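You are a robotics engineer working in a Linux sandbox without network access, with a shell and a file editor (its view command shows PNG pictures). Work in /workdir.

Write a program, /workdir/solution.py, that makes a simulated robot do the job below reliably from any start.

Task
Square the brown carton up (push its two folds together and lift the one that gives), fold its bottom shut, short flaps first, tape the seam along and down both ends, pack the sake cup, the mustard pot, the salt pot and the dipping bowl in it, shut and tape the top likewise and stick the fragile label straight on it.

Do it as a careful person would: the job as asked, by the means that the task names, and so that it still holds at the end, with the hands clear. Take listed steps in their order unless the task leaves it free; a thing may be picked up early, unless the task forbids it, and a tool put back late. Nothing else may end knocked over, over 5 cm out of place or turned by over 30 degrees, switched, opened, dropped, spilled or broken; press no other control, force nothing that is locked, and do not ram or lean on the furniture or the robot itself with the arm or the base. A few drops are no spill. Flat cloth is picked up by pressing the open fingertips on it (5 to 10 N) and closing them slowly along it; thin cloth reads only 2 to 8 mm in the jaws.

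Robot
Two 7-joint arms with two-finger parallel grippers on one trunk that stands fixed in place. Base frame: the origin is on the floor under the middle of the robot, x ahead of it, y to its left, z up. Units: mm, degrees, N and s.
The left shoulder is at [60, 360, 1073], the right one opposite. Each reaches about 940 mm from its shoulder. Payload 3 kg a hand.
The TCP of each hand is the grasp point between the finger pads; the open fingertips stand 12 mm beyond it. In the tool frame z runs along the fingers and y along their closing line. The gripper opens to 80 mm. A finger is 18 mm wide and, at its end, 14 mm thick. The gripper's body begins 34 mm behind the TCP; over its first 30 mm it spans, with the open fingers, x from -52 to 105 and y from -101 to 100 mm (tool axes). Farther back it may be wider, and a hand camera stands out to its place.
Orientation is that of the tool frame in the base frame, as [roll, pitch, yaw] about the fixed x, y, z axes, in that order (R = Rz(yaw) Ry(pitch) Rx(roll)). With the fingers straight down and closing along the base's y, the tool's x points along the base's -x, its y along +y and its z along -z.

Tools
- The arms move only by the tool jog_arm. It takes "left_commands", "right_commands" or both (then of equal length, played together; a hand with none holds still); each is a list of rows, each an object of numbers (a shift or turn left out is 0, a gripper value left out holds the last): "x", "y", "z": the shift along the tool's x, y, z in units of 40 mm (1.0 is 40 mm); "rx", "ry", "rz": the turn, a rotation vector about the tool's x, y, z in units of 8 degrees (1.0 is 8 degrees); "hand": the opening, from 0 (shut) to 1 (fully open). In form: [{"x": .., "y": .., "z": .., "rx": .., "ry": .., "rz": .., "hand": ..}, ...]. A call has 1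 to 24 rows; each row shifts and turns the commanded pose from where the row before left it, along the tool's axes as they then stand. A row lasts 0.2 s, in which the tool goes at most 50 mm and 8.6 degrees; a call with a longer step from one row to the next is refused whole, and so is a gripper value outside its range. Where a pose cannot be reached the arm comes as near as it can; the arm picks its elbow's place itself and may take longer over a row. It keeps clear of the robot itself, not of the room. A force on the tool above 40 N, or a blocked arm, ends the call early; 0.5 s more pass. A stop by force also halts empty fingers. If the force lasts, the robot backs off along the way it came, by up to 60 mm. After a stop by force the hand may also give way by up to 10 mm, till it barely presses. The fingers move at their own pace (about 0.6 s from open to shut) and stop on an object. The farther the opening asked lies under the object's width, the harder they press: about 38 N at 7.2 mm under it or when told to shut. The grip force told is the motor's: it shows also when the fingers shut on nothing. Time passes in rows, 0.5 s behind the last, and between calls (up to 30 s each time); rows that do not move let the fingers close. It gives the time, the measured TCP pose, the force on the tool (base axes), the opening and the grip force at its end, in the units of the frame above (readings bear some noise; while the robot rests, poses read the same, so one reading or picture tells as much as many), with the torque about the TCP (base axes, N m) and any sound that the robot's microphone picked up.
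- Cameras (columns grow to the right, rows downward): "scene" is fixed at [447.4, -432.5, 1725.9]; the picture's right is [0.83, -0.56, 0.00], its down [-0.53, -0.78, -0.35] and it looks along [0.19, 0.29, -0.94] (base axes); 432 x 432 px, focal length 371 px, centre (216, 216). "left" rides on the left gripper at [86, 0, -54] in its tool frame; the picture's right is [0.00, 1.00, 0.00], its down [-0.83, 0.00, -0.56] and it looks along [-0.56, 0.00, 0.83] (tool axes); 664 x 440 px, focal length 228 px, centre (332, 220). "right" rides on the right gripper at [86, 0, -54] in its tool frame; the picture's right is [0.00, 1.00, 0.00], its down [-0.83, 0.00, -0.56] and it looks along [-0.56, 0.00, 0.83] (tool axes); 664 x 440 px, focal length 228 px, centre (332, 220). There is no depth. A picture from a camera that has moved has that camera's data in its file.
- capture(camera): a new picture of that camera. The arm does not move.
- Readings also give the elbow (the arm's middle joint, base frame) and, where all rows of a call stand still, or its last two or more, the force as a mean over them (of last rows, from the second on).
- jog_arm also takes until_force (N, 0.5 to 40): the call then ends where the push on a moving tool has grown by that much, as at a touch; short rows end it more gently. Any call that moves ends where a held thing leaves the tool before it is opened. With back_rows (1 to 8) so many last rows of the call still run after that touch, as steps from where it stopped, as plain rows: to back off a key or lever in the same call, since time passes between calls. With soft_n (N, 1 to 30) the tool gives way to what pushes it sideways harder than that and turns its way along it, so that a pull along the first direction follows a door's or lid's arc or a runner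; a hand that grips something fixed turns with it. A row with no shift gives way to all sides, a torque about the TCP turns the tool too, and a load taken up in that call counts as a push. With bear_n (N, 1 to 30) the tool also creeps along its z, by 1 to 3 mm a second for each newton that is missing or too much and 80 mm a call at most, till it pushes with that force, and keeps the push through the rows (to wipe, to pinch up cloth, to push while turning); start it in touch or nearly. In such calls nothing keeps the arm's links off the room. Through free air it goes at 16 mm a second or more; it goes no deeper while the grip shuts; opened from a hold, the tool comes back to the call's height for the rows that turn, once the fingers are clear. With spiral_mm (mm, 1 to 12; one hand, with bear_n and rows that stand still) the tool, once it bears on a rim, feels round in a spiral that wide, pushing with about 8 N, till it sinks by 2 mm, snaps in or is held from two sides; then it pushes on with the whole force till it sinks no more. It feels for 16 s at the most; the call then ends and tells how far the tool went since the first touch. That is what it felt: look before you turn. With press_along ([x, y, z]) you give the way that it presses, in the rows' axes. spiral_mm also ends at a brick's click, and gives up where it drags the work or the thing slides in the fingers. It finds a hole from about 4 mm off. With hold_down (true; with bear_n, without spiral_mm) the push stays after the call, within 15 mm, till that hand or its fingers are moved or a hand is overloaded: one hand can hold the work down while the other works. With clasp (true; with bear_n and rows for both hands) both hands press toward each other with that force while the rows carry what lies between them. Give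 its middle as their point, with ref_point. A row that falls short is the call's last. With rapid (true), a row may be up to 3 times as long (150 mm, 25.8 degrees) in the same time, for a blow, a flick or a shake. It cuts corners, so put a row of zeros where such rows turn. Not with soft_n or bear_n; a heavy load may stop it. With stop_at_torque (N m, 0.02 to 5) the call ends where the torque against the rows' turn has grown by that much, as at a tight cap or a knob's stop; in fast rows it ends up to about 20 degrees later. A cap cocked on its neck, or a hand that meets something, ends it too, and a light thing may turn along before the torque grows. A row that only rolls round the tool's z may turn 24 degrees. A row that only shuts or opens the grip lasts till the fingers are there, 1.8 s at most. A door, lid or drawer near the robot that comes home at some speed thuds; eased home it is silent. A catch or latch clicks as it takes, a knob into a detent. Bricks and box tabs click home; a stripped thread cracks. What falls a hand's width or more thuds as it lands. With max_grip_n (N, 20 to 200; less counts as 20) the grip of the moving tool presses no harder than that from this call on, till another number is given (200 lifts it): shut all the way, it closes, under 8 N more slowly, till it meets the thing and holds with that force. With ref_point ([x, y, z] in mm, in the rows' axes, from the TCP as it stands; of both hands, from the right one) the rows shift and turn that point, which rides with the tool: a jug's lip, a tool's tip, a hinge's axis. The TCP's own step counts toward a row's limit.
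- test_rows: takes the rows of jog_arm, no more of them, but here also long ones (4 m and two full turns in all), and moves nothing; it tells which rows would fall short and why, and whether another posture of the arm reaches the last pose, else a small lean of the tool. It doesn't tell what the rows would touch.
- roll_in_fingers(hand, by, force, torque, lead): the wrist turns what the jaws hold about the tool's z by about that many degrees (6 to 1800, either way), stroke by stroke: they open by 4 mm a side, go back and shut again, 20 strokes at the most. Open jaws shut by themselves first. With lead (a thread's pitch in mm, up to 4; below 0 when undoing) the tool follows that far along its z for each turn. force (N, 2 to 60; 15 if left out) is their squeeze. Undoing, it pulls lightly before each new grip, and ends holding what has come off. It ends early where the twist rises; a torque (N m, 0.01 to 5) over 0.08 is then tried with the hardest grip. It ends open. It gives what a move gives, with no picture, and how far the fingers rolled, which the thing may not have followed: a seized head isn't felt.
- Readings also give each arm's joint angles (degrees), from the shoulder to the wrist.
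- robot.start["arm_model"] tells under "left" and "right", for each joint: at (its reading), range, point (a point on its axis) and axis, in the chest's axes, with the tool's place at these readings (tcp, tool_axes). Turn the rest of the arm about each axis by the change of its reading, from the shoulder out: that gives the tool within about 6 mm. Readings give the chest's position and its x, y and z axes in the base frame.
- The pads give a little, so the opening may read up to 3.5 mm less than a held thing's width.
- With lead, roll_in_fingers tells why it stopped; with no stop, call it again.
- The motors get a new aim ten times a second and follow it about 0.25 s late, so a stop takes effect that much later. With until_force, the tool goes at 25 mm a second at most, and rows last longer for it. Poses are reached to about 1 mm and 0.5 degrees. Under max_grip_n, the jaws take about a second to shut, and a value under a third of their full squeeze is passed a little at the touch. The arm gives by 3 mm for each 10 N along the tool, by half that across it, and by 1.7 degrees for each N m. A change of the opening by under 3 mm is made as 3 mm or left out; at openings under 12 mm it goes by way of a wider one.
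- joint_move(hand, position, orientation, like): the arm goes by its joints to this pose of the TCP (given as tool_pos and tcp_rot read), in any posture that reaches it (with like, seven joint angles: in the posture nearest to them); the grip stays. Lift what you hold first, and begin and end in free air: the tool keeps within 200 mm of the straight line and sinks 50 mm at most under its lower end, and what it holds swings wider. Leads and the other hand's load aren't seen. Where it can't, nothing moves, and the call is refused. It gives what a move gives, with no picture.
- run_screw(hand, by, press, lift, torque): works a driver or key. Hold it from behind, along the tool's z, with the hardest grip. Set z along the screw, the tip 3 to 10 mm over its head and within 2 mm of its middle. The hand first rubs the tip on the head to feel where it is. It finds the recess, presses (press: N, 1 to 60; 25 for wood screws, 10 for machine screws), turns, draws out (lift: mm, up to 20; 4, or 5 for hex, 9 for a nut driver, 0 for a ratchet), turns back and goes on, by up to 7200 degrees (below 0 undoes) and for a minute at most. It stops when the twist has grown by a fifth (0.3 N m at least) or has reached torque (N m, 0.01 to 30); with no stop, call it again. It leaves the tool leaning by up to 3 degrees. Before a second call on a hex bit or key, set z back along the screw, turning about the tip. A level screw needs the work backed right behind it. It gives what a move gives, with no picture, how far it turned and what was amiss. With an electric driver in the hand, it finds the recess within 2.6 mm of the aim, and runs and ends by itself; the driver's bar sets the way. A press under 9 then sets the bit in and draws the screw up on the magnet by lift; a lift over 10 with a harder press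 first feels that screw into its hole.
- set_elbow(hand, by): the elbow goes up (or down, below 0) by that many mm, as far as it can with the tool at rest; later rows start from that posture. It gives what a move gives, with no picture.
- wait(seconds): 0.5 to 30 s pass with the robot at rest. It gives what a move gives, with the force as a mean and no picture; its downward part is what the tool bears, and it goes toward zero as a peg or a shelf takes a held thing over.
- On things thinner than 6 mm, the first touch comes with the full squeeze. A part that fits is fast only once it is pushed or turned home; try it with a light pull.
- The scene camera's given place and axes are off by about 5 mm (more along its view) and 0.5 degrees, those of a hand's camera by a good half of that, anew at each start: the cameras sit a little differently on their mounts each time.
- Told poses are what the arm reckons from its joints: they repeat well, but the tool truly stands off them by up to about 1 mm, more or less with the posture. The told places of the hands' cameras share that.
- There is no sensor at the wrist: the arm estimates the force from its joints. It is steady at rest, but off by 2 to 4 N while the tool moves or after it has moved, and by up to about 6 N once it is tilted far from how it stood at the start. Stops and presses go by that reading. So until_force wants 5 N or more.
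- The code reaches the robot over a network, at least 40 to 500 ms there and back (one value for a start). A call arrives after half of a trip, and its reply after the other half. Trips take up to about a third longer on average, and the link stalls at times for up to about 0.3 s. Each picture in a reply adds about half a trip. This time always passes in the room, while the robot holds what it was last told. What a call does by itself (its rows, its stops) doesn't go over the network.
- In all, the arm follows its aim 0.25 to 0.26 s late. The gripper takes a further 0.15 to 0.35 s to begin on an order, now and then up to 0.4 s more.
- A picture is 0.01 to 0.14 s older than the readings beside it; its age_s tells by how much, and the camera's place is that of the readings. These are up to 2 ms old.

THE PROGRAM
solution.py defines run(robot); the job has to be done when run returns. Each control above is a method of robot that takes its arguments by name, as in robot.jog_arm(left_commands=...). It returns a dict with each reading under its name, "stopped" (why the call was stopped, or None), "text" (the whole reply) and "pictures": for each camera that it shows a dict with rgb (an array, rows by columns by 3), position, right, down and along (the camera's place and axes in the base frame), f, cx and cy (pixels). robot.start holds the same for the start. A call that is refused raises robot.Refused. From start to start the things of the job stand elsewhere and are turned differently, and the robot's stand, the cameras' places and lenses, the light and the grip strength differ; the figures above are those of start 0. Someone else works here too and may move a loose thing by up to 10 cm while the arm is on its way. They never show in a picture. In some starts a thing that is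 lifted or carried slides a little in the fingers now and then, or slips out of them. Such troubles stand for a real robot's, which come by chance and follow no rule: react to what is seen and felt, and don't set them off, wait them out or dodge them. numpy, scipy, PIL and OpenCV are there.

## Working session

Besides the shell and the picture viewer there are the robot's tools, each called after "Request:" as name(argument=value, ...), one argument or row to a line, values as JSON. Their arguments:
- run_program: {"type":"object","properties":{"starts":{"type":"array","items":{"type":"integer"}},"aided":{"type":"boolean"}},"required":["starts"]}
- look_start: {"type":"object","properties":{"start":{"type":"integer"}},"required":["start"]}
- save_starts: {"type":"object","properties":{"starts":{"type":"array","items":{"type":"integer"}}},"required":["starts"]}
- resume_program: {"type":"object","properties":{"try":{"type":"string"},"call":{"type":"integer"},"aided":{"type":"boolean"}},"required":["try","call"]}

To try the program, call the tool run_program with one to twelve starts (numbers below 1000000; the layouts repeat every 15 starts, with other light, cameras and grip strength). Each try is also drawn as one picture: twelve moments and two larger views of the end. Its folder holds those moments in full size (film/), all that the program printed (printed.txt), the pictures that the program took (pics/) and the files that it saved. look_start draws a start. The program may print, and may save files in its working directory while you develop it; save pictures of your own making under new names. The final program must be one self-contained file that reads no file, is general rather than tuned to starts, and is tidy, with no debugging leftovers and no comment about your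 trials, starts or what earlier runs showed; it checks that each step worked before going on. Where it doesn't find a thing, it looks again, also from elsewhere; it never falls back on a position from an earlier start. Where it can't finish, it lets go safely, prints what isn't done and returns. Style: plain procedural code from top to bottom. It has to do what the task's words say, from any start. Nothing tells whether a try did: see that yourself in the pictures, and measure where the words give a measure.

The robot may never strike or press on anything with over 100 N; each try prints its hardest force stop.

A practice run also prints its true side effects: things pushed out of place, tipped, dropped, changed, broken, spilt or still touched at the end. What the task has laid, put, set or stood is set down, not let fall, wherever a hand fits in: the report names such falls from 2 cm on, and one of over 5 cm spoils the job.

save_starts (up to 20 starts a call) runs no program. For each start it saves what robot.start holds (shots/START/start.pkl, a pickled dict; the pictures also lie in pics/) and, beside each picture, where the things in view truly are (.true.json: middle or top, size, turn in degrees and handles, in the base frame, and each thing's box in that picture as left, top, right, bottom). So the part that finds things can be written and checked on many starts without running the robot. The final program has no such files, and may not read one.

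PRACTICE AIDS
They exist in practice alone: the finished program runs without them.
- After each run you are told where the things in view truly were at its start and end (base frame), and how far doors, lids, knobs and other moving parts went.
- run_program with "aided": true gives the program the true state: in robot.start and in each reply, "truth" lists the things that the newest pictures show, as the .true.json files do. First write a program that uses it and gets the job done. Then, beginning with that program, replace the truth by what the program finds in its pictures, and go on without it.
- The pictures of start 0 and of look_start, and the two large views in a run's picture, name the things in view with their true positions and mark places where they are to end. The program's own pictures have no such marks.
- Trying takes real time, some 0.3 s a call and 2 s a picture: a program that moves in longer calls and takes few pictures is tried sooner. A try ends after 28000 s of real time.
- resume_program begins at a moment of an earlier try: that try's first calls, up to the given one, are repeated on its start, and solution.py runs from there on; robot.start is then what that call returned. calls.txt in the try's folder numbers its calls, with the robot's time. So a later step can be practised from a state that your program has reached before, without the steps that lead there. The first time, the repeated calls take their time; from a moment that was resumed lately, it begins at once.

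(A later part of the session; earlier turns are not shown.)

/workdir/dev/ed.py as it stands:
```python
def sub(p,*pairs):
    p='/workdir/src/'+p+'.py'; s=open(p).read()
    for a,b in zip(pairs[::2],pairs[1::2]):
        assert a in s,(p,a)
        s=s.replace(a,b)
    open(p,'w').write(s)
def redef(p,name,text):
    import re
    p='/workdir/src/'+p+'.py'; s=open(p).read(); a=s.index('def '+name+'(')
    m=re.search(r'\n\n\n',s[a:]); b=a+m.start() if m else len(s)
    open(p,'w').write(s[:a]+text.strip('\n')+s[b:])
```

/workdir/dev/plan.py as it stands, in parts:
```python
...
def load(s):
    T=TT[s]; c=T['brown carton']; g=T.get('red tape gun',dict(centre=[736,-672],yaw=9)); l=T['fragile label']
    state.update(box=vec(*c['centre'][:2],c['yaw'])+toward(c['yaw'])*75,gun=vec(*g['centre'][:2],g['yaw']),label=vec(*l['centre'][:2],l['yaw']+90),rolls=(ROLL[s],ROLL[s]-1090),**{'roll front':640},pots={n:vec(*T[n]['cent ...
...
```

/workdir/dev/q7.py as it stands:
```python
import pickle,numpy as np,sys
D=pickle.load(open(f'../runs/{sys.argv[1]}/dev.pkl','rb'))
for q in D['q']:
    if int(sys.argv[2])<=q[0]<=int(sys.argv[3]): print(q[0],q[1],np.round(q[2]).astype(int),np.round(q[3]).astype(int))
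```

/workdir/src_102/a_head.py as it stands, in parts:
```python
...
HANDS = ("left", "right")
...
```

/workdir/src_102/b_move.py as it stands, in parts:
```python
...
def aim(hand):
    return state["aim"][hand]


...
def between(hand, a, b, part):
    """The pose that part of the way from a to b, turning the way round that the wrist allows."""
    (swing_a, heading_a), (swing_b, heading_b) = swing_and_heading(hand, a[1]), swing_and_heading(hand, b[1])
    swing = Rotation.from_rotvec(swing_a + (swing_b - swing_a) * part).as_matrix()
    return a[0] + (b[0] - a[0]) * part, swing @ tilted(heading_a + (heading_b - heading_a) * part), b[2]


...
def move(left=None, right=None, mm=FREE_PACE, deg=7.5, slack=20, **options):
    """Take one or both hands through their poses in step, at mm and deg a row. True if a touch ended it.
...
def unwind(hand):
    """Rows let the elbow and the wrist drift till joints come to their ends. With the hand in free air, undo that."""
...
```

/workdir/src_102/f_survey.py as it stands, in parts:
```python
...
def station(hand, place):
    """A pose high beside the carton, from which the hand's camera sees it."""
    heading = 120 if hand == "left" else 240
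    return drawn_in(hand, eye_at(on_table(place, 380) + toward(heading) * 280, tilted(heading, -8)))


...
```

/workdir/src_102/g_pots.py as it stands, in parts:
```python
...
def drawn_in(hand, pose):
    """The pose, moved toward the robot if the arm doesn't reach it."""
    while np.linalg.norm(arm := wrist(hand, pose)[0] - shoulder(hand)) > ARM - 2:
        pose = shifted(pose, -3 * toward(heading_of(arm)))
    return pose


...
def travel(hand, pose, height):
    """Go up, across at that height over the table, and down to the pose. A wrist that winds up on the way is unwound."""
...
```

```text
truly, parts that move: brown carton back bottom flap turns from 90 (shut) to 0 (open) degrees: 0 at the start, -2.1 to 90.3 on the way, 90 at the end; brown carton back wall turns from 90 (shut) to 0 (open) degrees: 178 at the start, 46 to 178 on the way, 92.5 at the end; brown carton front bottom flap turns from 90 (shut) to 0 (open) degrees: 0 at the start, -0.2 to 90.3 on the way, 90 at the end; brown carton left bottom flap turns from 90 (shut) to 0 (open) degrees: 0 at the start, 0 to 144.1 on the way, 89.7 at the end; brown carton left wall turns from 90 (shut) to 0 (open) degrees: 2 at the start, 2 to 134 on the way, 87.5 at the end; brown carton back top flap turns from 90 (shut) to 0 (open) degrees: 0 at the start, -87.4 to 90.3 on the way, 90.3 at the end; brown carton front top flap turns from 90 (shut) to 0 (open) degrees: 0 at the start, -89.6 to 90.5 on the way, 90.2 at the end; brown carton left top flap turns from 90 (shut) to 0 (open) degrees: 0 at the start, -60.6 to 127.2 on the way, 90 at the end
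OK to return_gun 433

start 145: the program ran to its end; ended at 1360 s after 483 calls; force stops 0; side effects: none; picture: runs/103_start145/film.png
truly, at the start (base frame, mm): brown carton middle [758.0, -144.0, 742.0], turned -90.0 degrees; sake cup middle [721.0, 102.0, 760.0], turned 0.0 degrees; brown carton inside top [713.0, -144.0, 818.0], turned -90.0 degrees; mustard pot middle [783.0, 21.0, 761.0], turned 158.0 degrees; salt pot middle [767.0, 193.0, 759.0], turned 63.0 degrees; dipping bowl middle [639.0, 199.0, 757.0], turned 67.0 degrees; fragile label middle [898.0, 83.0, 815.0], turned -98.0 degrees; brown carton back bottom flap middle [668.0, -294.0, 751.0], turned to 0.0 degrees (shut 90.0, open 0.0); brown carton front bottom flap middle [669.0, -144.0, 742.0], turned to 0.0 degrees (shut 90.0, open 0.0); brown carton left bottom flap middle [673.0, -114.0, 748.0], turned to 0.0 degrees (shut 90.0, open 0.0); brown carton back wall middle [756.0, -294.0, 751.0], turned to 178.0 degrees (shut 90.0, open 0.0); brown carton left wall middle [758.0, -114.0, 748.0], turned to 2.0 degrees (shut 90.0, open 0.0); brown carton left top flap middle [843.0, -115.0, 748.0], turned to 0.0 degrees (shut 90.0, open 0.0); brown carton back top flap middle [845.0, -295.0, 751.0], turned to 0.0 degrees (shut 90.0, open 0.0); brown carton front top flap middle [846.0, -145.0, 742.0], turned to 0.0 degrees (shut 90.0, open 0.0); label feeder middle [924.0, 80.0, 777.0], turned -98.0 degrees
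truly, at the end (base frame, mm): brown carton middle [654.0, -249.0, 792.0], turned 159.0 degrees; fragile label middle [687.0, -140.0, 845.0], turned -111.0 degrees; red tape gun middle [756.0, -601.0, 769.0], turned 34.0 degrees; brown carton right top flap middle [615.0, -150.0, 839.0], turned to 89.9 degrees (shut 90.0, open 0.0); brown carton back top flap middle [689.0, -139.0, 843.0], turned to 90.2 degrees (shut 90.0, open 0.0); brown carton right wall middle [578.0, -138.0, 792.0], turned to 87.5 degrees (shut 90.0, open 0.0); brown carton front top flap middle [667.0, -214.0, 843.0], turned to 90.1 degrees (shut 90.0, open 0.0); brown carton back wall middle [703.0, -104.0, 792.0], turned to 92.5 degrees (shut 90.0, open 0.0); brown carton left top flap middle [742.0, -202.0, 839.0], turned to 89.9 degrees (shut 90.0, open 0.0); brown carton left wall middle [778.0, -215.0, 792.0], turned to 87.5 degrees (shut 90.0, open 0.0); brown carton front bottom flap middle [667.0, -214.0, 742.0], turned to 90.0 degrees (shut 90.0, open 0.0)
truly, parts that move: brown carton back bottom flap turns from 90 (shut) to 0 (open) degrees: 0 at the start, -2.2 to 90.3 on the way, 90 at the end; brown carton front bottom flap turns from 90 (shut) to 0 (open) degrees: 0 at the start, 0 to 90.3 on the way, 90 at the end; brown carton left bottom flap turns from 90 (shut) to 0 (open) degrees: 0 at the start, 0 to 144.4 on the way, 89.7 at the end; brown carton back wall turns from 90 (shut) to 0 (open) degrees: 178 at the start, 45.6 to 178 on the way, 92.5 at the end; brown carton left wall turns from 90 (shut) to 0 (open) degrees: 2 at the start, 2 to 134.4 on the way, 87.5 at the end; brown carton left top flap turns from 90 (shut) to 0 (open) degrees: 0 at the start, -59.8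 to 126 on the way, 89.9 at the end; brown carton back top flap turns from 90 (shut) to 0 (open) degrees: 0 at the start, -86.9 to 90.3 on the way, 90.2 at the end; brown carton front top flap turns from 90 (shut) to 0 (open) degrees: 0 at the start, -89.6 to 90.5 on the way, 90.1 at the end
OK to return_gun 483

start 146: the program ran to its end; ended at 1267 s after 460 calls; force stops 0; side effects: none; picture: runs/103_start146/film.png
truly, at the start (base frame, mm): sake cup middle [650.0, 71.0, 760.0], turned 91.0 degrees; brown carton inside top [643.0, -258.0, 818.0], turned -99.0 degrees; mustard pot middle [824.0, -88.0, 761.0], turned 101.0 degrees; salt pot middle [781.0, -2.0, 759.0], turned -56.0 degrees; dipping bowl middle [711.0, 185.0, 757.0], turned 124.0 degrees; fragile label middle [899.0, 46.0, 815.0], turned -91.0 degrees; brown carton front bottom flap middle [599.0, -251.0, 742.0], turned to 0.0 degrees (shut 90.0, open 0.0); brown carton left bottom flap middle [608.0, -222.0, 748.0], turned to 0.0 degrees (shut 90.0, open 0.0); brown carton back bottom flap middle [575.0, -399.0, 751.0], turned to 0.0 degrees (shut 90.0, open 0.0); brown carton left wall middle [692.0, -235.0, 748.0], turned to 2.0 degrees (shut 90.0, open 0.0); brown carton back wall middle [663.0, -413.0, 751.0], turned to 178.0 degrees (shut 90.0, open 0.0); brown carton left top flap middle [775.0, -249.0, 748.0], turned to 0.0 degrees (shut 90.0, open 0.0); brown carton front top flap middle [775.0, -279.0, 742.0], turned to 0.0 degrees (shut 90.0, open 0.0); brown carton back top flap middle [751.0, -427.0, 751.0], turned to 0.0 degrees (shut 90.0, open 0.0)
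truly, at the end (base frame, mm): brown carton middle [655.0, -249.0, 792.0], turned 160.0 degrees; fragile label middle [685.0, -140.0, 845.0], turned -110.0 degrees; red tape gun middle [752.0, -633.0, 769.0], turned 31.0 degrees; brown carton right top flap middle [614.0, -151.0, 839.0], turned to 90.0 degrees (shut 90.0, open 0.0); brown carton back top flap middle [689.0, -138.0, 843.0], turned to 90.3 degrees (shut 90.0, open 0.0); brown carton right wall middle [578.0, -139.0, 792.0], turned to 87.6 degrees (shut 90.0, open 0.0); brown carton front top flap middle [668.0, -213.0, 843.0], turned to 90.1 degrees (shut 90.0, open 0.0); brown carton back wall middle [702.0, -102.0, 792.0], turned to 92.4 degrees (shut 90.0, open 0.0); brown carton left top flap middle [742.0, -201.0, 839.0], turned to 90.0 degrees (shut 90.0, open 0.0); brown carton left wall middle [779.0, -212.0, 792.0], turned to 87.6 degrees (shut 90.0, open 0.0)
truly, parts that move: brown carton front bottom flap turns from 90 (shut) to 0 (open) degrees: 0 at the start, -0.1 to 90.3 on the way, 90 at the end; brown carton left bottom flap turns from 90 (shut) to 0 (open) degrees: 0 at the start, 0 to 145.4 on the way, 89.7 at the end; brown carton back bottom flap turns from 90 (shut) to 0 (open) degrees: 0 at the start, -2.2 to 90.3 on the way, 90 at the end; brown carton left wall turns from 90 (shut) to 0 (open) degrees: 2 at the start, 2 to 134.3 on the way, 87.6 at the end; brown carton back wall turns from 90 (shut) to 0 (open) degrees: 178 at the start, 45.7 to 178 on the way, 92.4 at the end; brown carton left top flap turns from 90 (shut) to 0 (open) degrees: 0 at the start, -58.8 to 127.6 on the way, 90 at the end; brown carton front top flap turns from 90 (shut) to 0 (open) degrees: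 0 at the start, -88.3 to 90.5 on the way, 90.1 at the end; brown carton back top flap turns from 90 (shut) to 0 (open) degrees: 0 at the start, -87.5 to 90.3 on the way, 90.3 at the end
OK to return_gun 460
```

```bash
cd /workdir/dev && W=200 ./lg 103_start137 400 430 | tail -40; python3 q7.py 103_start137 402 428
```

```text
400 look_from:1 R[0,0,0]w80
402 taped:5 R[0,0,-1]w80
taped [] -> True
== stick_label 402
404 look_from:1 L[1,1,1]w80 croc[1170,200,814]/-90
find_label [] -> [890.5 214.8 -19. ]
406 peel_label:8 L[0,0,1]w36
407 peel_label:10 L[0,3,1]w36
408 peel_label:11 L[-3,2,0]w37
409 peel_label:12 L[2,-1,8]w1 labe[895,212,826]/-109
OFF left [ 3.3 -0.6 4.8]
410 peel_label:13 L[0,2,0]w0 SLID fragile label [ 0.3 31.3 9.4] stop labe[833,233,856]/-109t48
411 peel_label:14 L[0,2,0]w0 labe[813,240,945]/-109t51
412 lay_label:7 L[0,2,1]w0 labe[713,-151,931]/-110t51
OFF left [-1.3 2.4 -2.5]
413 lay_label:8 L[-1,2,2]w0 labe[714,-152,891]/-110t52
414 lay_label:9 L[0,2,0]w0 SLID fragile label [ 0.2 -29.6 -5.5] stop labe[692,-143,862]/-110t11 salt[660,-213,763]
415 lay_label:10 R[-1,1,1]w12 labe[692,-143,862]/-110t12 must[590,-183,769]
416 lay_label:11 R[0,0,0]w12 labe[692,-143,862]/-110t11
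417 lay_label:12 R[-1,0,6]w12
OFF right [-0.4 -0.3 3.9]
418 lay_label:13 L[-1,2,-1]w13 labe[690,-142,859]/-110t17
419 lay_label:14 L[0,2,0]w13 labe[688,-141,846]/-110t1
420 lay_label:15 L[0,2,-1]w80
421 lay_label:16 R[0,1,-1]w12 labe[688,-142,845]/-110
422 look_from_stations:1 L[0,2,1]w80 R[0,1,-1]w80 left hand out of reach, row 7 (row 7: joint 5, 6 at its end (1 is at the shoulder); short by 4.0
423 look_from_stations:1 L[0,2,-1]w80 R[0,1,-1]w80 left hand out of reach, row 1 (row 1: joint 5, 6 at its end (1 is at the shoulder); short by 4.0
424 look_from_stations:1 L[0,2,1]w80 R[0,2,-1]w80 left hand out of reach, row 1 (row 1: joint 5, 6 at its end (1 is at the shoulder); short by 4.0
425 look_from_stations:1 L[0,2,0]w80 R[0,1,-2]w80 left hand out of reach, row 1 (row 1: joint 5, 6 at its end (1 is at the shoulder); short by 9.0
426 look_from_stations:1 L[1,2,1]w80 R[0,2,-1]w80 left hand out of reach, row 1 (row 1: joint 5, 6 at its end (1 is at the shoulder); short by 8.0
run:1836 stick_label:1677 label_on_box:1667 look_from_stations:594 move:1810 move:217 move:1810 move:217 move:1810 move:217 move:1810 move:217 move:1810 move:215
402 taped [ 32  12   3 104   3  57 -26] [ -8  -7   8 126  10  57 -65]
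403 stand_aside [ 32  12   3 104   3  57 -26] [-19 -20   7 140   2  60 -14]
404 look_from [ 19  54  -9  48   5  88 -17] [-19 -20   7 140   2  60 -14]
406 peel_label [ 27  42 -27  74  19  68  70] [-19 -20   7 140   2  60 -14]
407 peel_label [-24  66  53  93  49 -26  -1] [-19 -20   7 140   2  60 -14]
408 peel_label [-14  64  43  83  56 -19  -1] [-19 -20   7 140   2  60 -14]
409 peel_label [-15  65  44  82  55 -19  -1] [-19 -20   7 140   2  60 -14]
410 peel_label [-27  55  53 100  57 -24  -2] [-19 -20   7 140   2  60 -14]
411 peel_label [-16  32  36 105  73 -10   1] [-19 -20   7 140   2  60 -14]
412 lay_label [ 52  60 -14  44 160 -33 -48] [-19 -20   7 140   2  60 -14]
413 lay_label [ 52  63 -14  44 159 -31 -45] [-19 -20   7 140   2  60 -14]
414 lay_label [ 65  57 -24  70 148 -16 -24] [-19 -20   7 140   2  60 -14]
415 lay_label [ 65  57 -24  70 148 -16 -24] [ -12   33   14   97   34   56 -111]
416 lay_label [ 65  57 -24  70 148 -16 -24] [  -4   40   17   96   35   45 -105]
417 lay_label [ 65  57 -24  70 148 -16 -24] [  -4   42   17   95   35   44 -106]
418 lay_label [ 65  57 -24  70 148 -16 -24] [  -4   42   17   95   35   44 -106]
419 lay_label [ 73  52 -31  81 150 -12 -21] [  -4   42   17   95   35   44 -106]
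420 lay_label [ 77  42 -33  89 147 -15 -22] [  -4   42   17   95   35   44 -106]
421 lay_label [ 77  42 -33  89 147 -15 -22] [  -6   34   17   96   33   50 -104]
422 look_from_stations [ 52  36  -9  79 164 -32 -94] [ -5  19  12 110  28  51 -91]
423 look_from_stations [ 50  35  -7  79 164 -33 -96] [ -5  18  12 111  27  50 -90]
424 look_from_stations [ 49  35  -6  79 163 -33 -98] [ -5  18  12 111  27  51 -90]
425 look_from_stations [ 49  35  -6  80 163 -33 -99] [ -5  17  12 111  27  50 -89]
426 look_from_stations [  48   34   -5   80  163  -33 -100] [ -5  16  11 112  26  51 -88]
```

```bash
cd /workdir/dev && cat q7.py; for r in ../runs/103_start* ../runs/096_start*; do b=$(basename $r); echo -n "$b "; python3 q7.py $b 0 999 | grep -E "peel_label|lay_label" | awk 'NR==1||NR==2||NR==3||NR==7||NR==9' | sed -E 's/^[0-9]+ [a-z_]+ (\[[^]]*\]).*/\1/; s/ +/ /g' | tr '\n' ' '; echo; done
```

```text
import pickle,numpy as np,sys
D=pickle.load(open(f'../runs/{sys.argv[1]}/dev.pkl','rb'))
for q in D['q']:
    if int(sys.argv[2])<=q[0]<=int(sys.argv[3]): print(q[0],q[1],np.round(q[2]).astype(int),np.round(q[3]).astype(int))
103_start135 [ 20 34 2 83 -1 63 -65] [ 61 61 -52 103 -35 -15 -5] [ 54 62 -46 95 -36 -12 -7] [ 59 40 -28 96 -41 0 -25] [ 75 54 -46 102 -36 -14 -14] 
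103_start136 [18 49 -2 58 2 73 91] [ 20 56 -4 91 2 -17 93] [ 18 62 -2 81 1 -13 92] [ 73 45 -37 99 23 -2 102] [ 71 51 -28 104 32 -14 95] 
103_start137 [ 27 42 -27 74 19 68 70] [-24 66 53 93 49 -26 -1] [-14 64 43 83 56 -19 -1] [ 52 60 -14 44 160 -33 -48] [ 65 57 -24 70 148 -16 -24] 
103_start138 [ 14 35 -4 81 2 63 -56] [ 50 58 -48 100 -43 0 9] [ 44 60 -45 94 -42 1 7] [ 58 40 -27 95 -48 2 -19] [ 76 55 -49 100 -46 -14 -3] 
103_start139 [ -5 31 14 88 -8 61 -78] [ 33 53 -35 109 -21 -28 -43] [ 29 56 -32 101 -23 -24 -43] [ 66 43 -34 97 -18 0 -42] [ 74 53 -42 104 -15 -12 -35] 
103_start140 [13 40 -6 74 4 66 80] [-10 55 26 100 14 -22 54] [ -6 58 22 91 16 -17 54] [ 80 51 -44 95 45 3 87] [ 73 53 -30 100 47 -12 83] 
103_start141 [18 44 -6 66 5 70 84] [ 4 55 14 95 11 -20 68] [ 6 59 12 86 12 -15 68] [ 76 48 -40 96 34 1 94] [ 71 52 -29 102 36 -12 92] 
103_start142 [ 20 44 4 66 -3 70 -71] [ 55 61 -44 90 -43 0 -5] [ 48 63 -38 82 -41 3 -10] [ 66 41 -34 94 -46 13 -16] [ 78 52 -47 100 -48 2 -1] 
103_start143 [ 21 59 0 39 0 82 -60] [ 47 64 -38 81 -30 4 -12] [ 41 68 -34 71 -29 7 -16] [ 60 41 -29 96 -41 0 -25] [ 75 54 -46 102 -36 -14 -14] 
103_start144 [ 3 47 25 65 -19 72 -54] [ 27 52 -14 84 -87 13 24] [ 23 57 -11 77 -80 13 15] [ 35 38 1 90 -76 12 -5] [ 42 43 -7 91 -103 9 27] 
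103_start145 [ 7 52 24 55 -19 76 -72] [ 40 63 -38 81 -57 -16 -2] [ 26 63 -19 72 -59 -6 -12] [ 47 39 -14 91 -63 6 -11] [ 62 49 -34 89 -94 -4 34] 
103_start146 [ 14 60 22 40 -19 82 -63] [ 32 58 -18 75 -76 6 11] [ 25 64 -10 66 -68 10 -3] [ 39 38 -4 90 -71 11 -7] [ 48 44 -15 91 -99 6 28] 
096_start110 [ 26 42 -25 73 18 68 74] [-18 61 42 94 42 -24 16] [-10 62 34 84 47 -18 16] [ 80 53 -45 93 54 4 80] [ 71 53 -26 97 57 -12 72] 
096_start111 
096_start113 [ 15 60 17 40 -14 82 -57] [ 35 59 -23 76 -63 10 8] [ 29 64 -18 68 -58 13 -1] [ 43 38 -9 90 -67 9 -10] [ 55 46 -24 90 -96 1 30] 
096_start115 [ 12 51 14 56 -11 74 -75] [ 38 60 -30 88 -31 -14 -32] [ 32 64 -24 77 -32 -9 -35] [ 65 42 -34 97 -31 0 -30] [ 77 54 -46 104 -27 -12 -21] 
096_start120 [ 20 34 3 83 -2 63 -65] [ 62 62 -52 103 -36 -15 -3] [ 55 62 -47 95 -37 -12 -5] [ 59 41 -28 95 -42 1 -24] [ 74 54 -46 101 -38 -13 -12] 
096_start121 [19 48 -3 59 2 73 91] [ 20 56 -4 91 2 -18 93] [ 21 61 -4 81 2 -13 93] [ 74 46 -38 98 22 -1 103] [ 72 51 -30 103 32 -14 96] 
096_start122 [14 38 -7 77 5 65 77] [-14 56 31 101 17 -22 45] [-10 59 28 92 19 -17 46] [ 79 51 -43 94 53 3 78] [ 68 51 -23 98 55 -14 71] 
096_start123 [ 14 36 -4 81 2 64 -56] [ 50 58 -49 100 -44 0 10] [ 44 60 -45 94 -43 0 6] [ 57 40 -26 94 -48 1 -20] [ 75 55 -49 100 -45 -15 -5] 
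096_start124 [ -9 32 20 89 -12 61 -77] [ 36 56 -40 108 -28 -30 -34] [ 31 57 -36 100 -30 -25 -33] [ 64 42 -32 97 -28 -1 -35] [ 75 53 -44 104 -23 -13 -27] 
096_start127 [ 9 46 22 65 -17 71 -65] [ 33 52 -15 84 -86 16 17] [ 29 57 -11 77 -79 17 8] [ 41 37 -2 90 -72 25 -4] [ 46 41 -7 95 -88 22 16] 
096_start132 
096_start134 [ 1 49 28 62 -22 73 -81] [ 31 58 -26 73 -109 -6 34] [ 25 61 -19 71 -80 -3 1] [ 48 38 -11 90 -68 21 -6] [ 55 42 -18 94 -83 17 16] 
```

```bash
cd /workdir/dev && python3 - <<'E'
from ed import sub
sub('b_move', 'def unwind(hand):', 'def unwind(hand, drift=30):', 'if abs(angles[2]) > 30 or', 'if abs(angles[2]) > drift or')
sub('k_label', 'unwind("left")   # turned first', 'unwind("left", 10)   # turned first')
sub('f_survey', '''    move(*[[drawn_in(hand, between(hand, aim(hand), station(hand, place), k / 3)) for k in (1, 2, 3)] for hand in HANDS])
    for hand in HANDS:
''','''    try:
        move(*[station(hand, place) for hand in HANDS])
    except OutOfReach:
        for hand in HANDS:
            travel(hand, station(hand, place), 260)
    for hand in HANDS:
''')
E
./build from=103_start137,103_start144,103_start146,096_start134:stick_label
```

```text
resume 096_start134 call 397
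resume 103_start137 call 402
resume 103_start144 call 397
resume 103_start146 call 418
built 1846
```

Request:
resume_program(
  try="103_start137",
  call=402,
  aided=true,
)

```text
start 137: the program ran to its end; ended at 1235 s after 38 calls; force stops 0; side effects: none; picture: runs/104_start137/film.png
truly, at the start (base frame, mm): brown carton middle [712.0, -91.0, 742.0], turned -84.0 degrees; sake cup middle [866.0, 35.0, 760.0], turned 104.0 degrees; brown carton inside top [668.0, -95.0, 818.0], turned -84.0 degrees; mustard pot middle [576.0, 194.0, 761.0], turned -72.0 degrees; salt pot middle [733.0, 301.0, 759.0], turned 41.0 degrees; dipping bowl middle [766.0, 90.0, 757.0], turned -19.0 degrees; fragile label middle [887.0, 215.0, 815.0], turned -108.0 degrees; brown carton front bottom flap middle [624.0, -100.0, 742.0], turned to 0.0 degrees (shut 90.0, open 0.0); brown carton back bottom flap middle [641.0, -249.0, 751.0], turned to 0.0 degrees (shut 90.0, open 0.0); brown carton left bottom flap middle [625.0, -70.0, 748.0], turned to 0.0 degrees (shut 90.0, open 0.0); brown carton left wall middle [709.0, -61.0, 748.0], turned to 2.0 degrees (shut 90.0, open 0.0); brown carton back wall middle [729.0, -240.0, 751.0], turned to 178.0 degrees (shut 90.0, open 0.0); brown carton left top flap middle [794.0, -51.0, 748.0], turned to 0.0 degrees (shut 90.0, open 0.0); brown carton front top flap middle [801.0, -81.0, 742.0], turned to 0.0 degrees (shut 90.0, open 0.0); brown carton back top flap middle [817.0, -230.0, 751.0], turned to 0.0 degrees (shut 90.0, open 0.0)
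truly, at the end (base frame, mm): brown carton middle [650.0, -248.0, 792.0], turned 160.0 degrees; fragile label middle [689.0, -144.0, 845.0], turned -111.0 degrees; red tape gun middle [755.0, -463.0, 769.0], turned 10.0 degrees; brown carton right top flap middle [609.0, -151.0, 839.0], turned to 89.9 degrees (shut 90.0, open 0.0); brown carton back top flap middle [685.0, -138.0, 843.0], turned to 90.3 degrees (shut 90.0, open 0.0); brown carton front top flap middle [663.0, -213.0, 843.0], turned to 90.1 degrees (shut 90.0, open 0.0); brown carton left top flap middle [738.0, -200.0, 839.0], turned to 89.9 degrees (shut 90.0, open 0.0); brown carton right wall middle [573.0, -139.0, 792.0], turned to 88.1 degrees (shut 90.0, open 0.0); brown carton left wall middle [774.0, -212.0, 792.0], turned to 88.1 degrees (shut 90.0, open 0.0); brown carton back wall middle [698.0, -102.0, 792.0], turned to 91.9 degrees (shut 90.0, open 0.0)
truly, parts that move: brown carton front bottom flap turns from 90 (shut) to 0 (open) degrees: 0 at the start, -0.1 to 90.3 on the way, 90 at the end; brown carton back bottom flap turns from 90 (shut) to 0 (open) degrees: 0 at the start, -2.1 to 90.3 on the way, 90 at the end; brown carton left bottom flap turns from 90 (shut) to 0 (open) degrees: 0 at the start, 0 to 143.3 on the way, 89.7 at the end; brown carton left wall turns from 90 (shut) to 0 (open) degrees: 2 at the start, 2 to 134.2 on the way, 88.1 at the end; brown carton back wall turns from 90 (shut) to 0 (open) degrees: 178 at the start, 45.8 to 178 on the way, 91.9 at the end; brown carton left top flap turns from 90 (shut) to 0 (open) degrees: 0 at the start, -60.1 to 128.7 on the way, 89.9 at the end; brown carton front top flap turns from 90 (shut) to 0 (open) degrees: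 0 at the start, -88.6 to 90.5 on the way, 90.1 at the end; brown carton back top flap turns from 90 (shut) to 0 (open) degrees: 0 at the start, -87.5 to 90.3 on the way, 90.3 at the end
OK to return_gun 440
```

Request:
resume_program(
  try="103_start146",
  call=418,
  aided=true,
)

```text
start 146: the program ran to its end; ended at 1269 s after 43 calls; force stops 0; side effects: none; picture: runs/105_start146/film.png
truly, at the start (base frame, mm): sake cup middle [650.0, 71.0, 760.0], turned 91.0 degrees; brown carton inside top [643.0, -258.0, 818.0], turned -99.0 degrees; mustard pot middle [824.0, -88.0, 761.0], turned 101.0 degrees; salt pot middle [781.0, -2.0, 759.0], turned -56.0 degrees; dipping bowl middle [711.0, 185.0, 757.0], turned 124.0 degrees; fragile label middle [899.0, 46.0, 815.0], turned -91.0 degrees; brown carton front bottom flap middle [599.0, -251.0, 742.0], turned to 0.0 degrees (shut 90.0, open 0.0); brown carton left bottom flap middle [608.0, -222.0, 748.0], turned to 0.0 degrees (shut 90.0, open 0.0); brown carton back bottom flap middle [575.0, -399.0, 751.0], turned to 0.0 degrees (shut 90.0, open 0.0); brown carton left wall middle [692.0, -235.0, 748.0], turned to 2.0 degrees (shut 90.0, open 0.0); brown carton back wall middle [663.0, -413.0, 751.0], turned to 178.0 degrees (shut 90.0, open 0.0); brown carton left top flap middle [775.0, -249.0, 748.0], turned to 0.0 degrees (shut 90.0, open 0.0); brown carton front top flap middle [775.0, -279.0, 742.0], turned to 0.0 degrees (shut 90.0, open 0.0); brown carton back top flap middle [751.0, -427.0, 751.0], turned to 0.0 degrees (shut 90.0, open 0.0)
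truly, at the end (base frame, mm): brown carton middle [654.0, -248.0, 792.0], turned 160.0 degrees; fragile label middle [687.0, -140.0, 845.0], turned -110.0 degrees; red tape gun middle [752.0, -635.0, 769.0], turned 31.0 degrees; brown carton right top flap middle [614.0, -150.0, 839.0], turned to 89.9 degrees (shut 90.0, open 0.0); brown carton back top flap middle [689.0, -138.0, 843.0], turned to 90.2 degrees (shut 90.0, open 0.0); brown carton right wall middle [578.0, -138.0, 792.0], turned to 87.6 degrees (shut 90.0, open 0.0); brown carton front top flap middle [668.0, -212.0, 843.0], turned to 90.1 degrees (shut 90.0, open 0.0); brown carton back wall middle [702.0, -102.0, 792.0], turned to 92.4 degrees (shut 90.0, open 0.0); brown carton left top flap middle [742.0, -200.0, 839.0], turned to 89.9 degrees (shut 90.0, open 0.0); brown carton left wall middle [778.0, -212.0, 792.0], turned to 87.6 degrees (shut 90.0, open 0.0)
truly, parts that move: brown carton front bottom flap turns from 90 (shut) to 0 (open) degrees: 0 at the start, -0.1 to 90.3 on the way, 90 at the end; brown carton left bottom flap turns from 90 (shut) to 0 (open) degrees: 0 at the start, 0 to 145.4 on the way, 89.7 at the end; brown carton back bottom flap turns from 90 (shut) to 0 (open) degrees: 0 at the start, -2.2 to 90.3 on the way, 90 at the end; brown carton left wall turns from 90 (shut) to 0 (open) degrees: 2 at the start, 2 to 134.3 on the way, 87.6 at the end; brown carton back wall turns from 90 (shut) to 0 (open) degrees: 178 at the start, 45.7 to 178 on the way, 92.4 at the end; brown carton left top flap turns from 90 (shut) to 0 (open) degrees: 0 at the start, -58.8 to 127.6 on the way, 89.9 at the end; brown carton front top flap turns from 90 (shut) to 0 (open) degrees: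 0 at the start, -88.3 to 90.5 on the way, 90.1 at the end; brown carton back top flap turns from 90 (shut) to 0 (open) degrees: 0 at the start, -87.5 to 90.3 on the way, 90.2 at the end
OK to return_gun 461
```

```bash
cd /workdir/dev && for b in 104_start137 105_start146; do python3 q7.py $b 0 999 | grep -E "peel_label|lay_label|unwind|look_from" | cut -c1-52 | head -24; done
```

```text
404 look_from [ 19  54  -9  49   5  87 -17] [-19 -20
406 peel_label [ 27  42 -27  75  19  68  71] [-19 -2
407 unwind [ 8 39  0 75  0 66 81] [-19 -20   7 140  
408 peel_label [-11  54  25 101   9 -21  58] [-19 -2
409 peel_label [ -7  58  23  93  10 -17  58] [-19 -2
410 peel_label [ -8  58  23  92  10 -18  58] [-19 -2
411 peel_label [-13  44  27 109  11 -19  58] [-19 -2
412 peel_label [-17  30  30 116  14 -13  60] [-19 -2
413 lay_label [ 78  50 -42  94  47   2  84] [-19 -20
414 lay_label [ 75  53 -37  93  48  -2  83] [-19 -20
415 lay_label [ 70  52 -26  99  49 -13  80] [-19 -20
416 lay_label [ 71  52 -27  99  49 -13  80] [ -12   
417 lay_label [ 71  52 -27  99  49 -13  80] [  -4   
418 lay_label [ 71  52 -27  99  49 -13  80] [  -4   
419 lay_label [ 71  52 -27  99  49 -13  80] [  -4   
420 lay_label [ 73  47 -26 106  50 -16  78] [  -4   
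421 lay_label [ 84  39 -36 114  54 -12  76] [  -4   
422 lay_label [ 84  39 -36 114  54 -12  76] [  -6   
423 look_from_stations [ 66  14 -34 103  13  58 -33]
424 unwind [ 36  12  -1 103   4  58 -27] [ -7  -7   
435 look_from_stations [ 35  12  -1 104   4  57 -27]
436 unwind [ 35  12  -1 104   4  57 -27] [  4  -7  -
439 look_from [ 35  12  -1 104   4  57 -27] [  0  28
420 look_from [ 20  60  15  39 -13  93   0] [ -1 -20
422 peel_label [ 14  60  22  41 -19  81 -62] [ -1 -2
423 unwind [ 22  58   2  42  -2  80 -67] [ -1 -20 -1
424 peel_label [ 47  64 -36  83 -24  -4 -24] [ -1 -2
425 peel_label [ 41  68 -31  72 -23   1 -28] [ -1 -2
426 peel_label [ 41  67 -31  72 -23   0 -28] [ -1 -2
427 peel_label [ 50  53 -37  92 -26  -2 -26] [ -1 -2
428 peel_label [ 52  40 -36  98 -29   3 -30] [ -1 -2
429 lay_label [ 62  42 -31  96 -33   1 -31] [ -1 -20
430 lay_label [ 63  47 -34  94 -32  -3 -28] [ -1 -20
431 lay_label [ 74  53 -44 102 -29 -12 -21] [ -1 -20
432 lay_label [ 74  53 -44 102 -29 -12 -21] [   3   
433 lay_label [ 74  53 -44 102 -29 -12 -21] [  10   
434 lay_label [ 74  53 -44 102 -29 -12 -21] [  10   
435 lay_label [ 74  53 -44 102 -30 -13 -21] [  10   
436 lay_label [ 80  50 -49 110 -29 -15 -21] [  10   
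437 lay_label [ 88  40 -54 118 -31 -12 -23] [  10   
438 lay_label [ 88  40 -54 118 -31 -12 -23] [  10   
439 look_from_stations [ 49  13 -16 103   8  58 -30]
450 look_from_stations [ 49  13 -16 104   8  57 -30]
451 unwind [ 49  13 -16 104   8  57 -30] [  2  -6  -
454 look_from [ 49  13 -16 104   8  57 -30] [ -8  35
460 look_from [ 49  13 -16 104   8  57 -30] [-12  36
```

```bash
cd /workdir && ls -d src_* && for d in src_*; do echo "== $d"; grep -A2 "places = ((" $d/j_pack.py | tr -s ' ' | tr '\n' ' '; echo; done | uniq | tail -30; cat dev/pk.py; cd dev; python3 pk.py 103
```

```text
src_067
src_072
src_080
src_084
src_088
src_089
src_090
src_098
src_102
== src_067
 places = (("dipping bowl", 32, (-18, -37, -43), 17), ("mustard pot", -32, (-16, -33, -38), -17),  ("salt pot", 0, (25, 44, 26), 0), ("sake cup", 0, (-18, -37, -41), 0))  stand_aside("left") 
== src_072
 places = (("dipping bowl", 32, (-18, -37, -43), 17), ("mustard pot", -32, (-16, -33, -38), -17),  ("salt pot", 0, (25, 44, 26), 0), ("sake cup", 0, (-18, -37, -41), 0))  stood = {} 
== src_080
 places = (("dipping bowl", 32, (-18, -37, -43), 17), ("mustard pot", -32, (-16, -33, -38), -17),  ("salt pot", 0, (25, 44, 26), 0), ("sake cup", 0, (-18, -37, -41), 0))  stood = {} 
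== src_084
 places = (("dipping bowl", 32, (-18, -37, -43), 17), ("mustard pot", -32, (-16, -33, -38), -17),  ("salt pot", 0, (25, 44, 26), 0), ("sake cup", 0, (-18, -37, -41), 0))  stood = {} 
== src_088
 places = (("dipping bowl", 32, (-18, -37, -43), 17), ("mustard pot", -32, (-16, -33, -38), -17),  ("salt pot", 0, (25, 44, 26), 0), ("sake cup", 0, (-18, -37, -41), 0))  stood = {} 
== src_089
 places = (("dipping bowl", 32, (-18, -37, -43), 17), ("mustard pot", -32, (-16, -33, -38), -17),  ("salt pot", 0, (25, 44, 26), 0), ("sake cup", 0, (-18, -37, -41), 0))  stood = {} 
== src_090
 places = (("dipping bowl", 32, (-18, -37, -43), 17), ("mustard pot", -32, (-16, -33, -38), -17),  ("salt pot", 0, (25, 44, 26), 0), ("sake cup", 0, (-18, -37, -41), 0))  stood = {} 
== src_098
 places = (("dipping bowl", 1, (-18, -37, -43)), ("mustard pot", -1, (-16, -33, -38)),  ("salt pot", 0, (-18, -37, -41)), ("sake cup", 0, (25, 44, 26)))  stood = {} 
== src_102
 places = (("dipping bowl", 1, (-18, -37, -43)), ("mustard pot", -1, (-16, -33, -38)),  ("salt pot", 0, (-18, -37, -41)), ("sake cup", 0, (25, 44, 26)))  stood = {} 
import glob,re,sys,numpy as np
for r in sys.argv[1:]:
 for run in sorted(glob.glob('/workdir/runs/'+r+'*')):
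    L=open(run+'/log.txt').read().split('\n'); a=[i for i,l in enumerate(L) if l.startswith('== pack_pots')]
    if not a: continue
    C=None;P={};o=[];box=None;C0=None;cur=None;fz=0
    for l in L[:a[0]]:
        m=re.search(r' C\[(-?\d+),(-?\d+)',l)
        if m: C=np.array([int(m[1]),int(m[2])])
        m=re.search(r'find_box.*?\[ *(-?[\d.]+), *(-?[\d.]+), *(-?[\d.]+)\]',l)
        if m: box=np.array([float(x) for x in m.groups()])
    h0=box[2]; y0=box[1]; sh={}
    for l in L[a[0]+1:]:
        if l.startswith('=='): break
        m=re.search(r' C\[(-?\d+),(-?\d+)',l)
        u=np.array([np.cos(np.radians(box[2])),np.sin(np.radians(box[2]))]); w=np.array([-u[1],u[0]])
        if m:
            c=np.array([int(m[1]),int(m[2])]); k=l.split()[1].split(':')[0][:3]; sh[k]=sh.get(k,0)+np.array([(c-C)@u,(c-C)@w]); C=c
        for m in re.finditer(r' (bowl|salt|cup|must)\[(-?\d+),(-?\d+),(-?\d+)\](t\d+)?',l): P[m[1]]=np.array([int(m[2]),int(m[3])])
        m=re.search(r'find_box.*?\[ *(-?[\d.]+), *(-?[\d.]+), *(-?[\d.]+)\]',l)
        if m:
            box=np.array([float(x) for x in m.groups()]); n=('bowl','must','salt','cup')[min(len(o),3)]; d=P[n]-box[:2]
            o.append(f"{n[0]}({d@u:.0f},{d@w:.0f})"+''.join(f" {k[0]}[{v[0]:.0f},{v[1]:.0f}]" for k,v in sh.items() if k in('set','pus') and abs(v).max()>1.5)); sh={}
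    print(run[14:].replace('_start',':'),f'{y0:.0f}/{h0:.0f}',' | '.join(o))
103:135 -258/-94 b(74,-36) | m(-73,-32) s[-3,1] p[-4,1]
103:136 -261/-94 b(72,-37) s[3,0] | m(-76,-37) p[-2,-0] | s(-0,-39) | c(-1,15) s[16,14]
103:137 -245/-93 b(75,-35) | m(-77,-36) s[-5,-0] p[-0,2] | s(8,-41) s[16,15]Traceback (most recent call last):
  File "/workdir/dev/pk.py", line 22, in <module>
    box=np.array([float(x) for x in m.groups()]); n=('bowl','must','salt','cup')[min(len(o),3)]; d=P[n]-box[:2]
                                                                                                   ~^^^
KeyError: 'must'
```

```bash
cd /workdir && python3 - <<'E'
import json,glob
seen={}
for f in glob.glob('shots/*/pics/*scene.true.json')+glob.glob('shots/*/*scene*.true.json'):
    d=json.load(open(f)); 
    for t in (d if isinstance(d,list) else d.get('things',d.values())):
        if isinstance(t,dict) and any(k in t.get('name','') for k in('pot','cup','bowl')): seen.setdefault(t['name'],set()).add(tuple(round(x) for x in t.get('size',[])))
print(seen)
E
cd dev; W=190 ./lg 103_start144 0 999 | sed -n '/== pack_pots/,/== close_top/p' | grep -E "set_in|push_to|seen_in" | cut -c1-190
```

```text
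{'sake cup': {(51, 51, 41)}, 'mustard pot': {(55, 55, 43)}, 'salt pot': {(55, 55, 39)}, 'dipping bowl': {(55, 55, 35)}}
```

```bash
cd /workdir/dev; grep -n "^==" ../runs/103_start144/log.txt; W=170 ./lg 103_start144 235 300 | grep -E "set_in|push_to|seen_in" | cut -c1-170
```

```text
2:== survey 0
24:== make_room 13
50:== square_up 32
77:== stand_up 54
91:== close_bottom 67
127:== tape_bottom 94
205:== open_top 152
265:== pack_pots 191
419:== close_top 310
459:== tape_top 342
530:== stick_label 397
575:== return_gun 431
241 set_in:8 R[0,0,0]w53 must[673,-102,973]t42
242 set_in:8 R[1,-1,0]w53 must[663,-238,961]t17
243 set_in:9 R[0,-1,0]w53 must[647,-237,817]t17
244 set_in:10 R[1,-1,6]w53 C[603,-259,792]/86/90 ft=-46 bowl[634,-333,765] must[643,-237,774]t17
245 set_in:12 R[0,0,2]w64 ft=-45 must[643,-235,768]t11
246 set_in:13 R[0,-1,1]w64 ft=-44
247 push_to_end:4 R[0,-2,0]w64
248 push_to_end:5 R[0,-2,0]w0
249 push_to_end:6 R[-1,-2,1]w0 C[603,-259,792]/85/90 must[644,-210,769]
250 push_to_end:7 R[-1,-2,1]w56 C[603,-258,792]/85/90 must[646,-182,769]
251 push_to_end:8 R[0,-2,0]w46
252 push_to_end:9 R[0,0,1]w46
seen_in_box ['mustard pot'] -> -78.61420711395037
277 set_in:8 R[0,0,0]w54 salt[681,-175,970]t26
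278 set_in:8 R[0,-1,0]w54 salt[661,-264,952]t1
279 set_in:9 R[-1,0,1]w54 salt[641,-261,808]
280 set_in:10 R[0,-1,2]w54 ft=-48 bowl[634,-333,765]t1 must[646,-182,769]t1 salt[638,-260,764]
281 set_in:12 R[0,-1,2]w66 bowl[634,-334,765] must[646,-182,769] salt[638,-260,763]
282 set_in:13 R[-1,-1,1]w66 ft=-44
293 set_in:8 R[0,-2,0]w50 cup[704,-125,973]t39
294 set_in:8 R[1,0,1]w50 cup[702,-264,954]
295 set_in:9 R[0,-2,-1]w50 cup[721,-266,809]t1
296 set_in:10 R[0,-1,2]w50 the right forearm leant on something, up to 4 N C[612,-263,792]/88/90 ft=-79 bowl[646,-338,765] must[652,-185,769] cup[703,-264,764] salt[647,-
297 set_in:12 R[-1,-1,1]w61 the right forearm leant on something, up to 5 N ft=-80
298 set_in:13 R[1,-1,0]w61 C[613,-263,792]/88/90 ft=-44 bowl[647,-337,765] must[652,-184,769] cup[704,-264,764] salt[648,-263,763]
```

```bash
cd /workdir && cp -r src src_105 && cd dev && python3 - <<'E'
from ed import sub
sub('j_pack', '(("dipping bowl", 1, (-18, -37, -43))', '(("sake cup", 1, (-18, -37, -43))', '("sake cup", 0, (25, 44, 26))', '("dipping bowl", 0, (25, 44, 26))')
E
./build from=103_start144,103_start139,103_start136:pack_pots last=close_top
```

```text
resume 103_start136 call 317
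resume 103_start139 call 198
resume 103_start144 call 191
built 1846
```

Request:
resume_program(
  try="103_start144",
  call=191,
  aided=true,
)

```text
start 144: the program ran to its end; ended at 895 s after 146 calls; force stops 0; side effects: pk carton back top is still touched; pk carton front top is still touched; picture: runs/106_start144/film.png
truly, at the start (base frame, mm): brown carton middle [746.0, -152.0, 742.0], turned -90.0 degrees; sake cup middle [662.0, 43.0, 760.0], turned 145.0 degrees; brown carton inside top [701.0, -152.0, 818.0], turned -90.0 degrees; mustard pot middle [629.0, 248.0, 761.0], turned -92.0 degrees; salt pot middle [759.0, 186.0, 759.0], turned -168.0 degrees; dipping bowl middle [790.0, 51.0, 757.0], turned -19.0 degrees; fragile label middle [888.0, 140.0, 815.0], turned -81.0 degrees; brown carton back bottom flap middle [658.0, -303.0, 751.0], turned to 0.0 degrees (shut 90.0, open 0.0); brown carton back wall middle [747.0, -302.0, 751.0], turned to 178.0 degrees (shut 90.0, open 0.0); brown carton front bottom flap middle [657.0, -153.0, 742.0], turned to 0.0 degrees (shut 90.0, open 0.0); brown carton left bottom flap middle [661.0, -123.0, 748.0], turned to 0.0 degrees (shut 90.0, open 0.0); brown carton left wall middle [746.0, -122.0, 748.0], turned to 2.0 degrees (shut 90.0, open 0.0); brown carton back top flap middle [836.0, -301.0, 751.0], turned to 0.0 degrees (shut 90.0, open 0.0); label feeder middle [914.0, 144.0, 777.0], turned -81.0 degrees; brown carton front top flap middle [835.0, -151.0, 742.0], turned to 0.0 degrees (shut 90.0, open 0.0); brown carton left top flap middle [831.0, -121.0, 748.0], turned to 0.0 degrees (shut 90.0, open 0.0)
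truly, at the end (base frame, mm): brown carton middle [649.0, -250.0, 792.0], turned 159.0 degrees; sake cup middle [734.0, -239.0, 768.0], turned -84.0 degrees; dipping bowl middle [679.0, -164.0, 761.0], turned 87.0 degrees; fragile label middle [888.0, 140.0, 815.0], turned -81.0 degrees; brown carton right top flap middle [609.0, -152.0, 839.0], turned to 90.0 degrees (shut 90.0, open 0.0); brown carton back top flap middle [683.0, -140.0, 843.0], turned to 90.3 degrees (shut 90.0, open 0.0); brown carton front top flap middle [662.0, -215.0, 843.0], turned to 90.3 degrees (shut 90.0, open 0.0); brown carton right wall middle [573.0, -140.0, 792.0], turned to 87.5 degrees (shut 90.0, open 0.0); brown carton right bottom flap middle [609.0, -152.0, 745.0], turned to 89.7 degrees (shut 90.0, open 0.0); brown carton back wall middle [697.0, -105.0, 792.0], turned to 92.5 degrees (shut 90.0, open 0.0); brown carton left top flap middle [736.0, -203.0, 839.0], turned to 90.0 degrees (shut 90.0, open 0.0); brown carton back bottom flap middle [683.0, -140.0, 742.0], turned to 90.0 degrees (shut 90.0, open 0.0); brown carton left bottom flap middle [736.0, -203.0, 745.0], turned to 89.7 degrees (shut 90.0, open 0.0); brown carton left wall middle [773.0, -215.0, 792.0], turned to 87.5 degrees (shut 90.0, open 0.0); red tape gun middle [790.0, -554.0, 769.0], turned 24.0 degrees; carton leaflet middle [1018.0, -170.0, 873.0], turned -95.0 degrees
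truly, parts that move: brown carton back bottom flap turns from 90 (shut) to 0 (open) degrees: 0 at the start, -2.1 to 90.3 on the way, 90 at the end; brown carton back wall turns from 90 (shut) to 0 (open) degrees: 178 at the start, 46 to 178 on the way, 92.5 at the end; brown carton front bottom flap turns from 90 (shut) to 0 (open) degrees: 0 at the start, -0.2 to 90.3 on the way, 90 at the end; brown carton left bottom flap turns from 90 (shut) to 0 (open) degrees: 0 at the start, 0 to 144.1 on the way, 89.7 at the end; brown carton left wall turns from 90 (shut) to 0 (open) degrees: 2 at the start, 2 to 134 on the way, 87.5 at the end; brown carton back top flap turns from 90 (shut) to 0 (open) degrees: 0 at the start, -87.4 to 90.3 on the way, 90.3 at the end; brown carton front top flap turns from 90 (shut) to 0 (open) degrees: 0 at the start, -89.6 to 90.5 on the way, 90.3 at the end; brown carton left top flap turns from 90 (shut) to 0 (open) degrees: 0 at the start, -60.6 to 125.3 on the way, 90 at the end
OK to close_top 337
```

Request:
resume_program(
  try="103_start139",
  call=198,
  aided=true,
)

```text
start 139: the program ran to its end; ended at 900 s after 144 calls; force stops 0; side effects: pk carton back top is still touched; pk carton front top is still touched; picture: runs/107_start139/film.png
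truly, at the start (base frame, mm): brown carton middle [740.0, 25.0, 742.0], turned -90.0 degrees; sake cup middle [583.0, 235.0, 760.0], turned -5.0 degrees; brown carton inside top [695.0, 25.0, 818.0], turned -90.0 degrees; mustard pot middle [771.0, 281.0, 761.0], turned 44.0 degrees; salt pot middle [793.0, 163.0, 759.0], turned -165.0 degrees; dipping bowl middle [798.0, 399.0, 757.0], turned 105.0 degrees; fragile label middle [860.0, 280.0, 815.0], turned -90.0 degrees; brown carton back bottom flap middle [651.0, -125.0, 751.0], turned to 0.0 degrees (shut 90.0, open 0.0); brown carton back wall middle [740.0, -125.0, 751.0], turned to 178.0 degrees (shut 90.0, open 0.0); brown carton back top flap middle [829.0, -125.0, 751.0], turned to 0.0 degrees (shut 90.0, open 0.0); brown carton front bottom flap middle [651.0, 25.0, 742.0], turned to 0.0 degrees (shut 90.0, open 0.0); brown carton left bottom flap middle [655.0, 55.0, 748.0], turned to 0.0 degrees (shut 90.0, open 0.0); brown carton left wall middle [740.0, 55.0, 748.0], turned to 2.0 degrees (shut 90.0, open 0.0); brown carton front top flap middle [829.0, 25.0, 742.0], turned to 0.0 degrees (shut 90.0, open 0.0); brown carton left top flap middle [825.0, 55.0, 748.0], turned to 0.0 degrees (shut 90.0, open 0.0); red tape gun middle [774.0, -391.0, 769.0], turned 10.0 degrees
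truly, at the end (base frame, mm): brown carton middle [653.0, -252.0, 792.0], turned 160.0 degrees; sake cup middle [737.0, -241.0, 768.0], turned -89.0 degrees; dipping bowl middle [683.0, -163.0, 761.0], turned 125.0 degrees; fragile label middle [860.0, 280.0, 815.0], turned -90.0 degrees; brown carton right top flap middle [613.0, -153.0, 839.0], turned to 90.0 degrees (shut 90.0, open 0.0); brown carton back top flap middle [688.0, -141.0, 843.0], turned to 90.3 degrees (shut 90.0, open 0.0); brown carton front top flap middle [666.0, -216.0, 843.0], turned to 90.3 degrees (shut 90.0, open 0.0); brown carton right wall middle [577.0, -141.0, 792.0], turned to 87.6 degrees (shut 90.0, open 0.0); brown carton right bottom flap middle [613.0, -153.0, 745.0], turned to 89.7 degrees (shut 90.0, open 0.0); brown carton back wall middle [701.0, -106.0, 792.0], turned to 92.4 degrees (shut 90.0, open 0.0); brown carton left top flap middle [741.0, -204.0, 839.0], turned to 90.0 degrees (shut 90.0, open 0.0); brown carton back bottom flap middle [688.0, -141.0, 742.0], turned to 90.0 degrees (shut 90.0, open 0.0); brown carton left bottom flap middle [741.0, -204.0, 745.0], turned to 89.7 degrees (shut 90.0, open 0.0); brown carton left wall middle [777.0, -216.0, 792.0], turned to 87.6 degrees (shut 90.0, open 0.0); red tape gun middle [773.0, -391.0, 769.0], turned 10.0 degrees
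truly, parts that move: brown carton back bottom flap turns from 90 (shut) to 0 (open) degrees: 0 at the start, -2.1 to 90.3 on the way, 90 at the end; brown carton back wall turns from 90 (shut) to 0 (open) degrees: 178 at the start, 45.3 to 178 on the way, 92.4 at the end; brown carton back top flap turns from 90 (shut) to 0 (open) degrees: 0 at the start, -88.6 to 90.3 on the way, 90.3 at the end; brown carton front bottom flap turns from 90 (shut) to 0 (open) degrees: 0 at the start, -0.2 to 90.3 on the way, 90 at the end; brown carton left bottom flap turns from 90 (shut) to 0 (open) degrees: 0 at the start, 0 to 146 on the way, 89.7 at the end; brown carton left wall turns from 90 (shut) to 0 (open) degrees: 2 at the start, 2 to 134.7 on the way, 87.6 at the end; brown carton front top flap turns from 90 (shut) to 0 (open) degrees: 0 at the start, -88.6 to 90.5 on the way, 90.3 at the end; brown carton left top flap turns from 90 (shut) to 0 (open) degrees: 0 at the start, -59.8 to 124.8 on the way, 90 at the end
OK to close_top 342
```

```bash
cd /workdir/dev; for b in 106_start144 107_start139; do echo $b; W=200 ./lg $b 190 400 | grep -E "set_in:(10|12|13)|push_to_end:(6|7)|seen_in" | cut -c1-200; done
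```

```text
106_start144
seen_in_box ['salt pot'] -> -1.1906896518020365
seen_in_box ['dipping bowl'] -> -1.1437527355457078
107_start139
```

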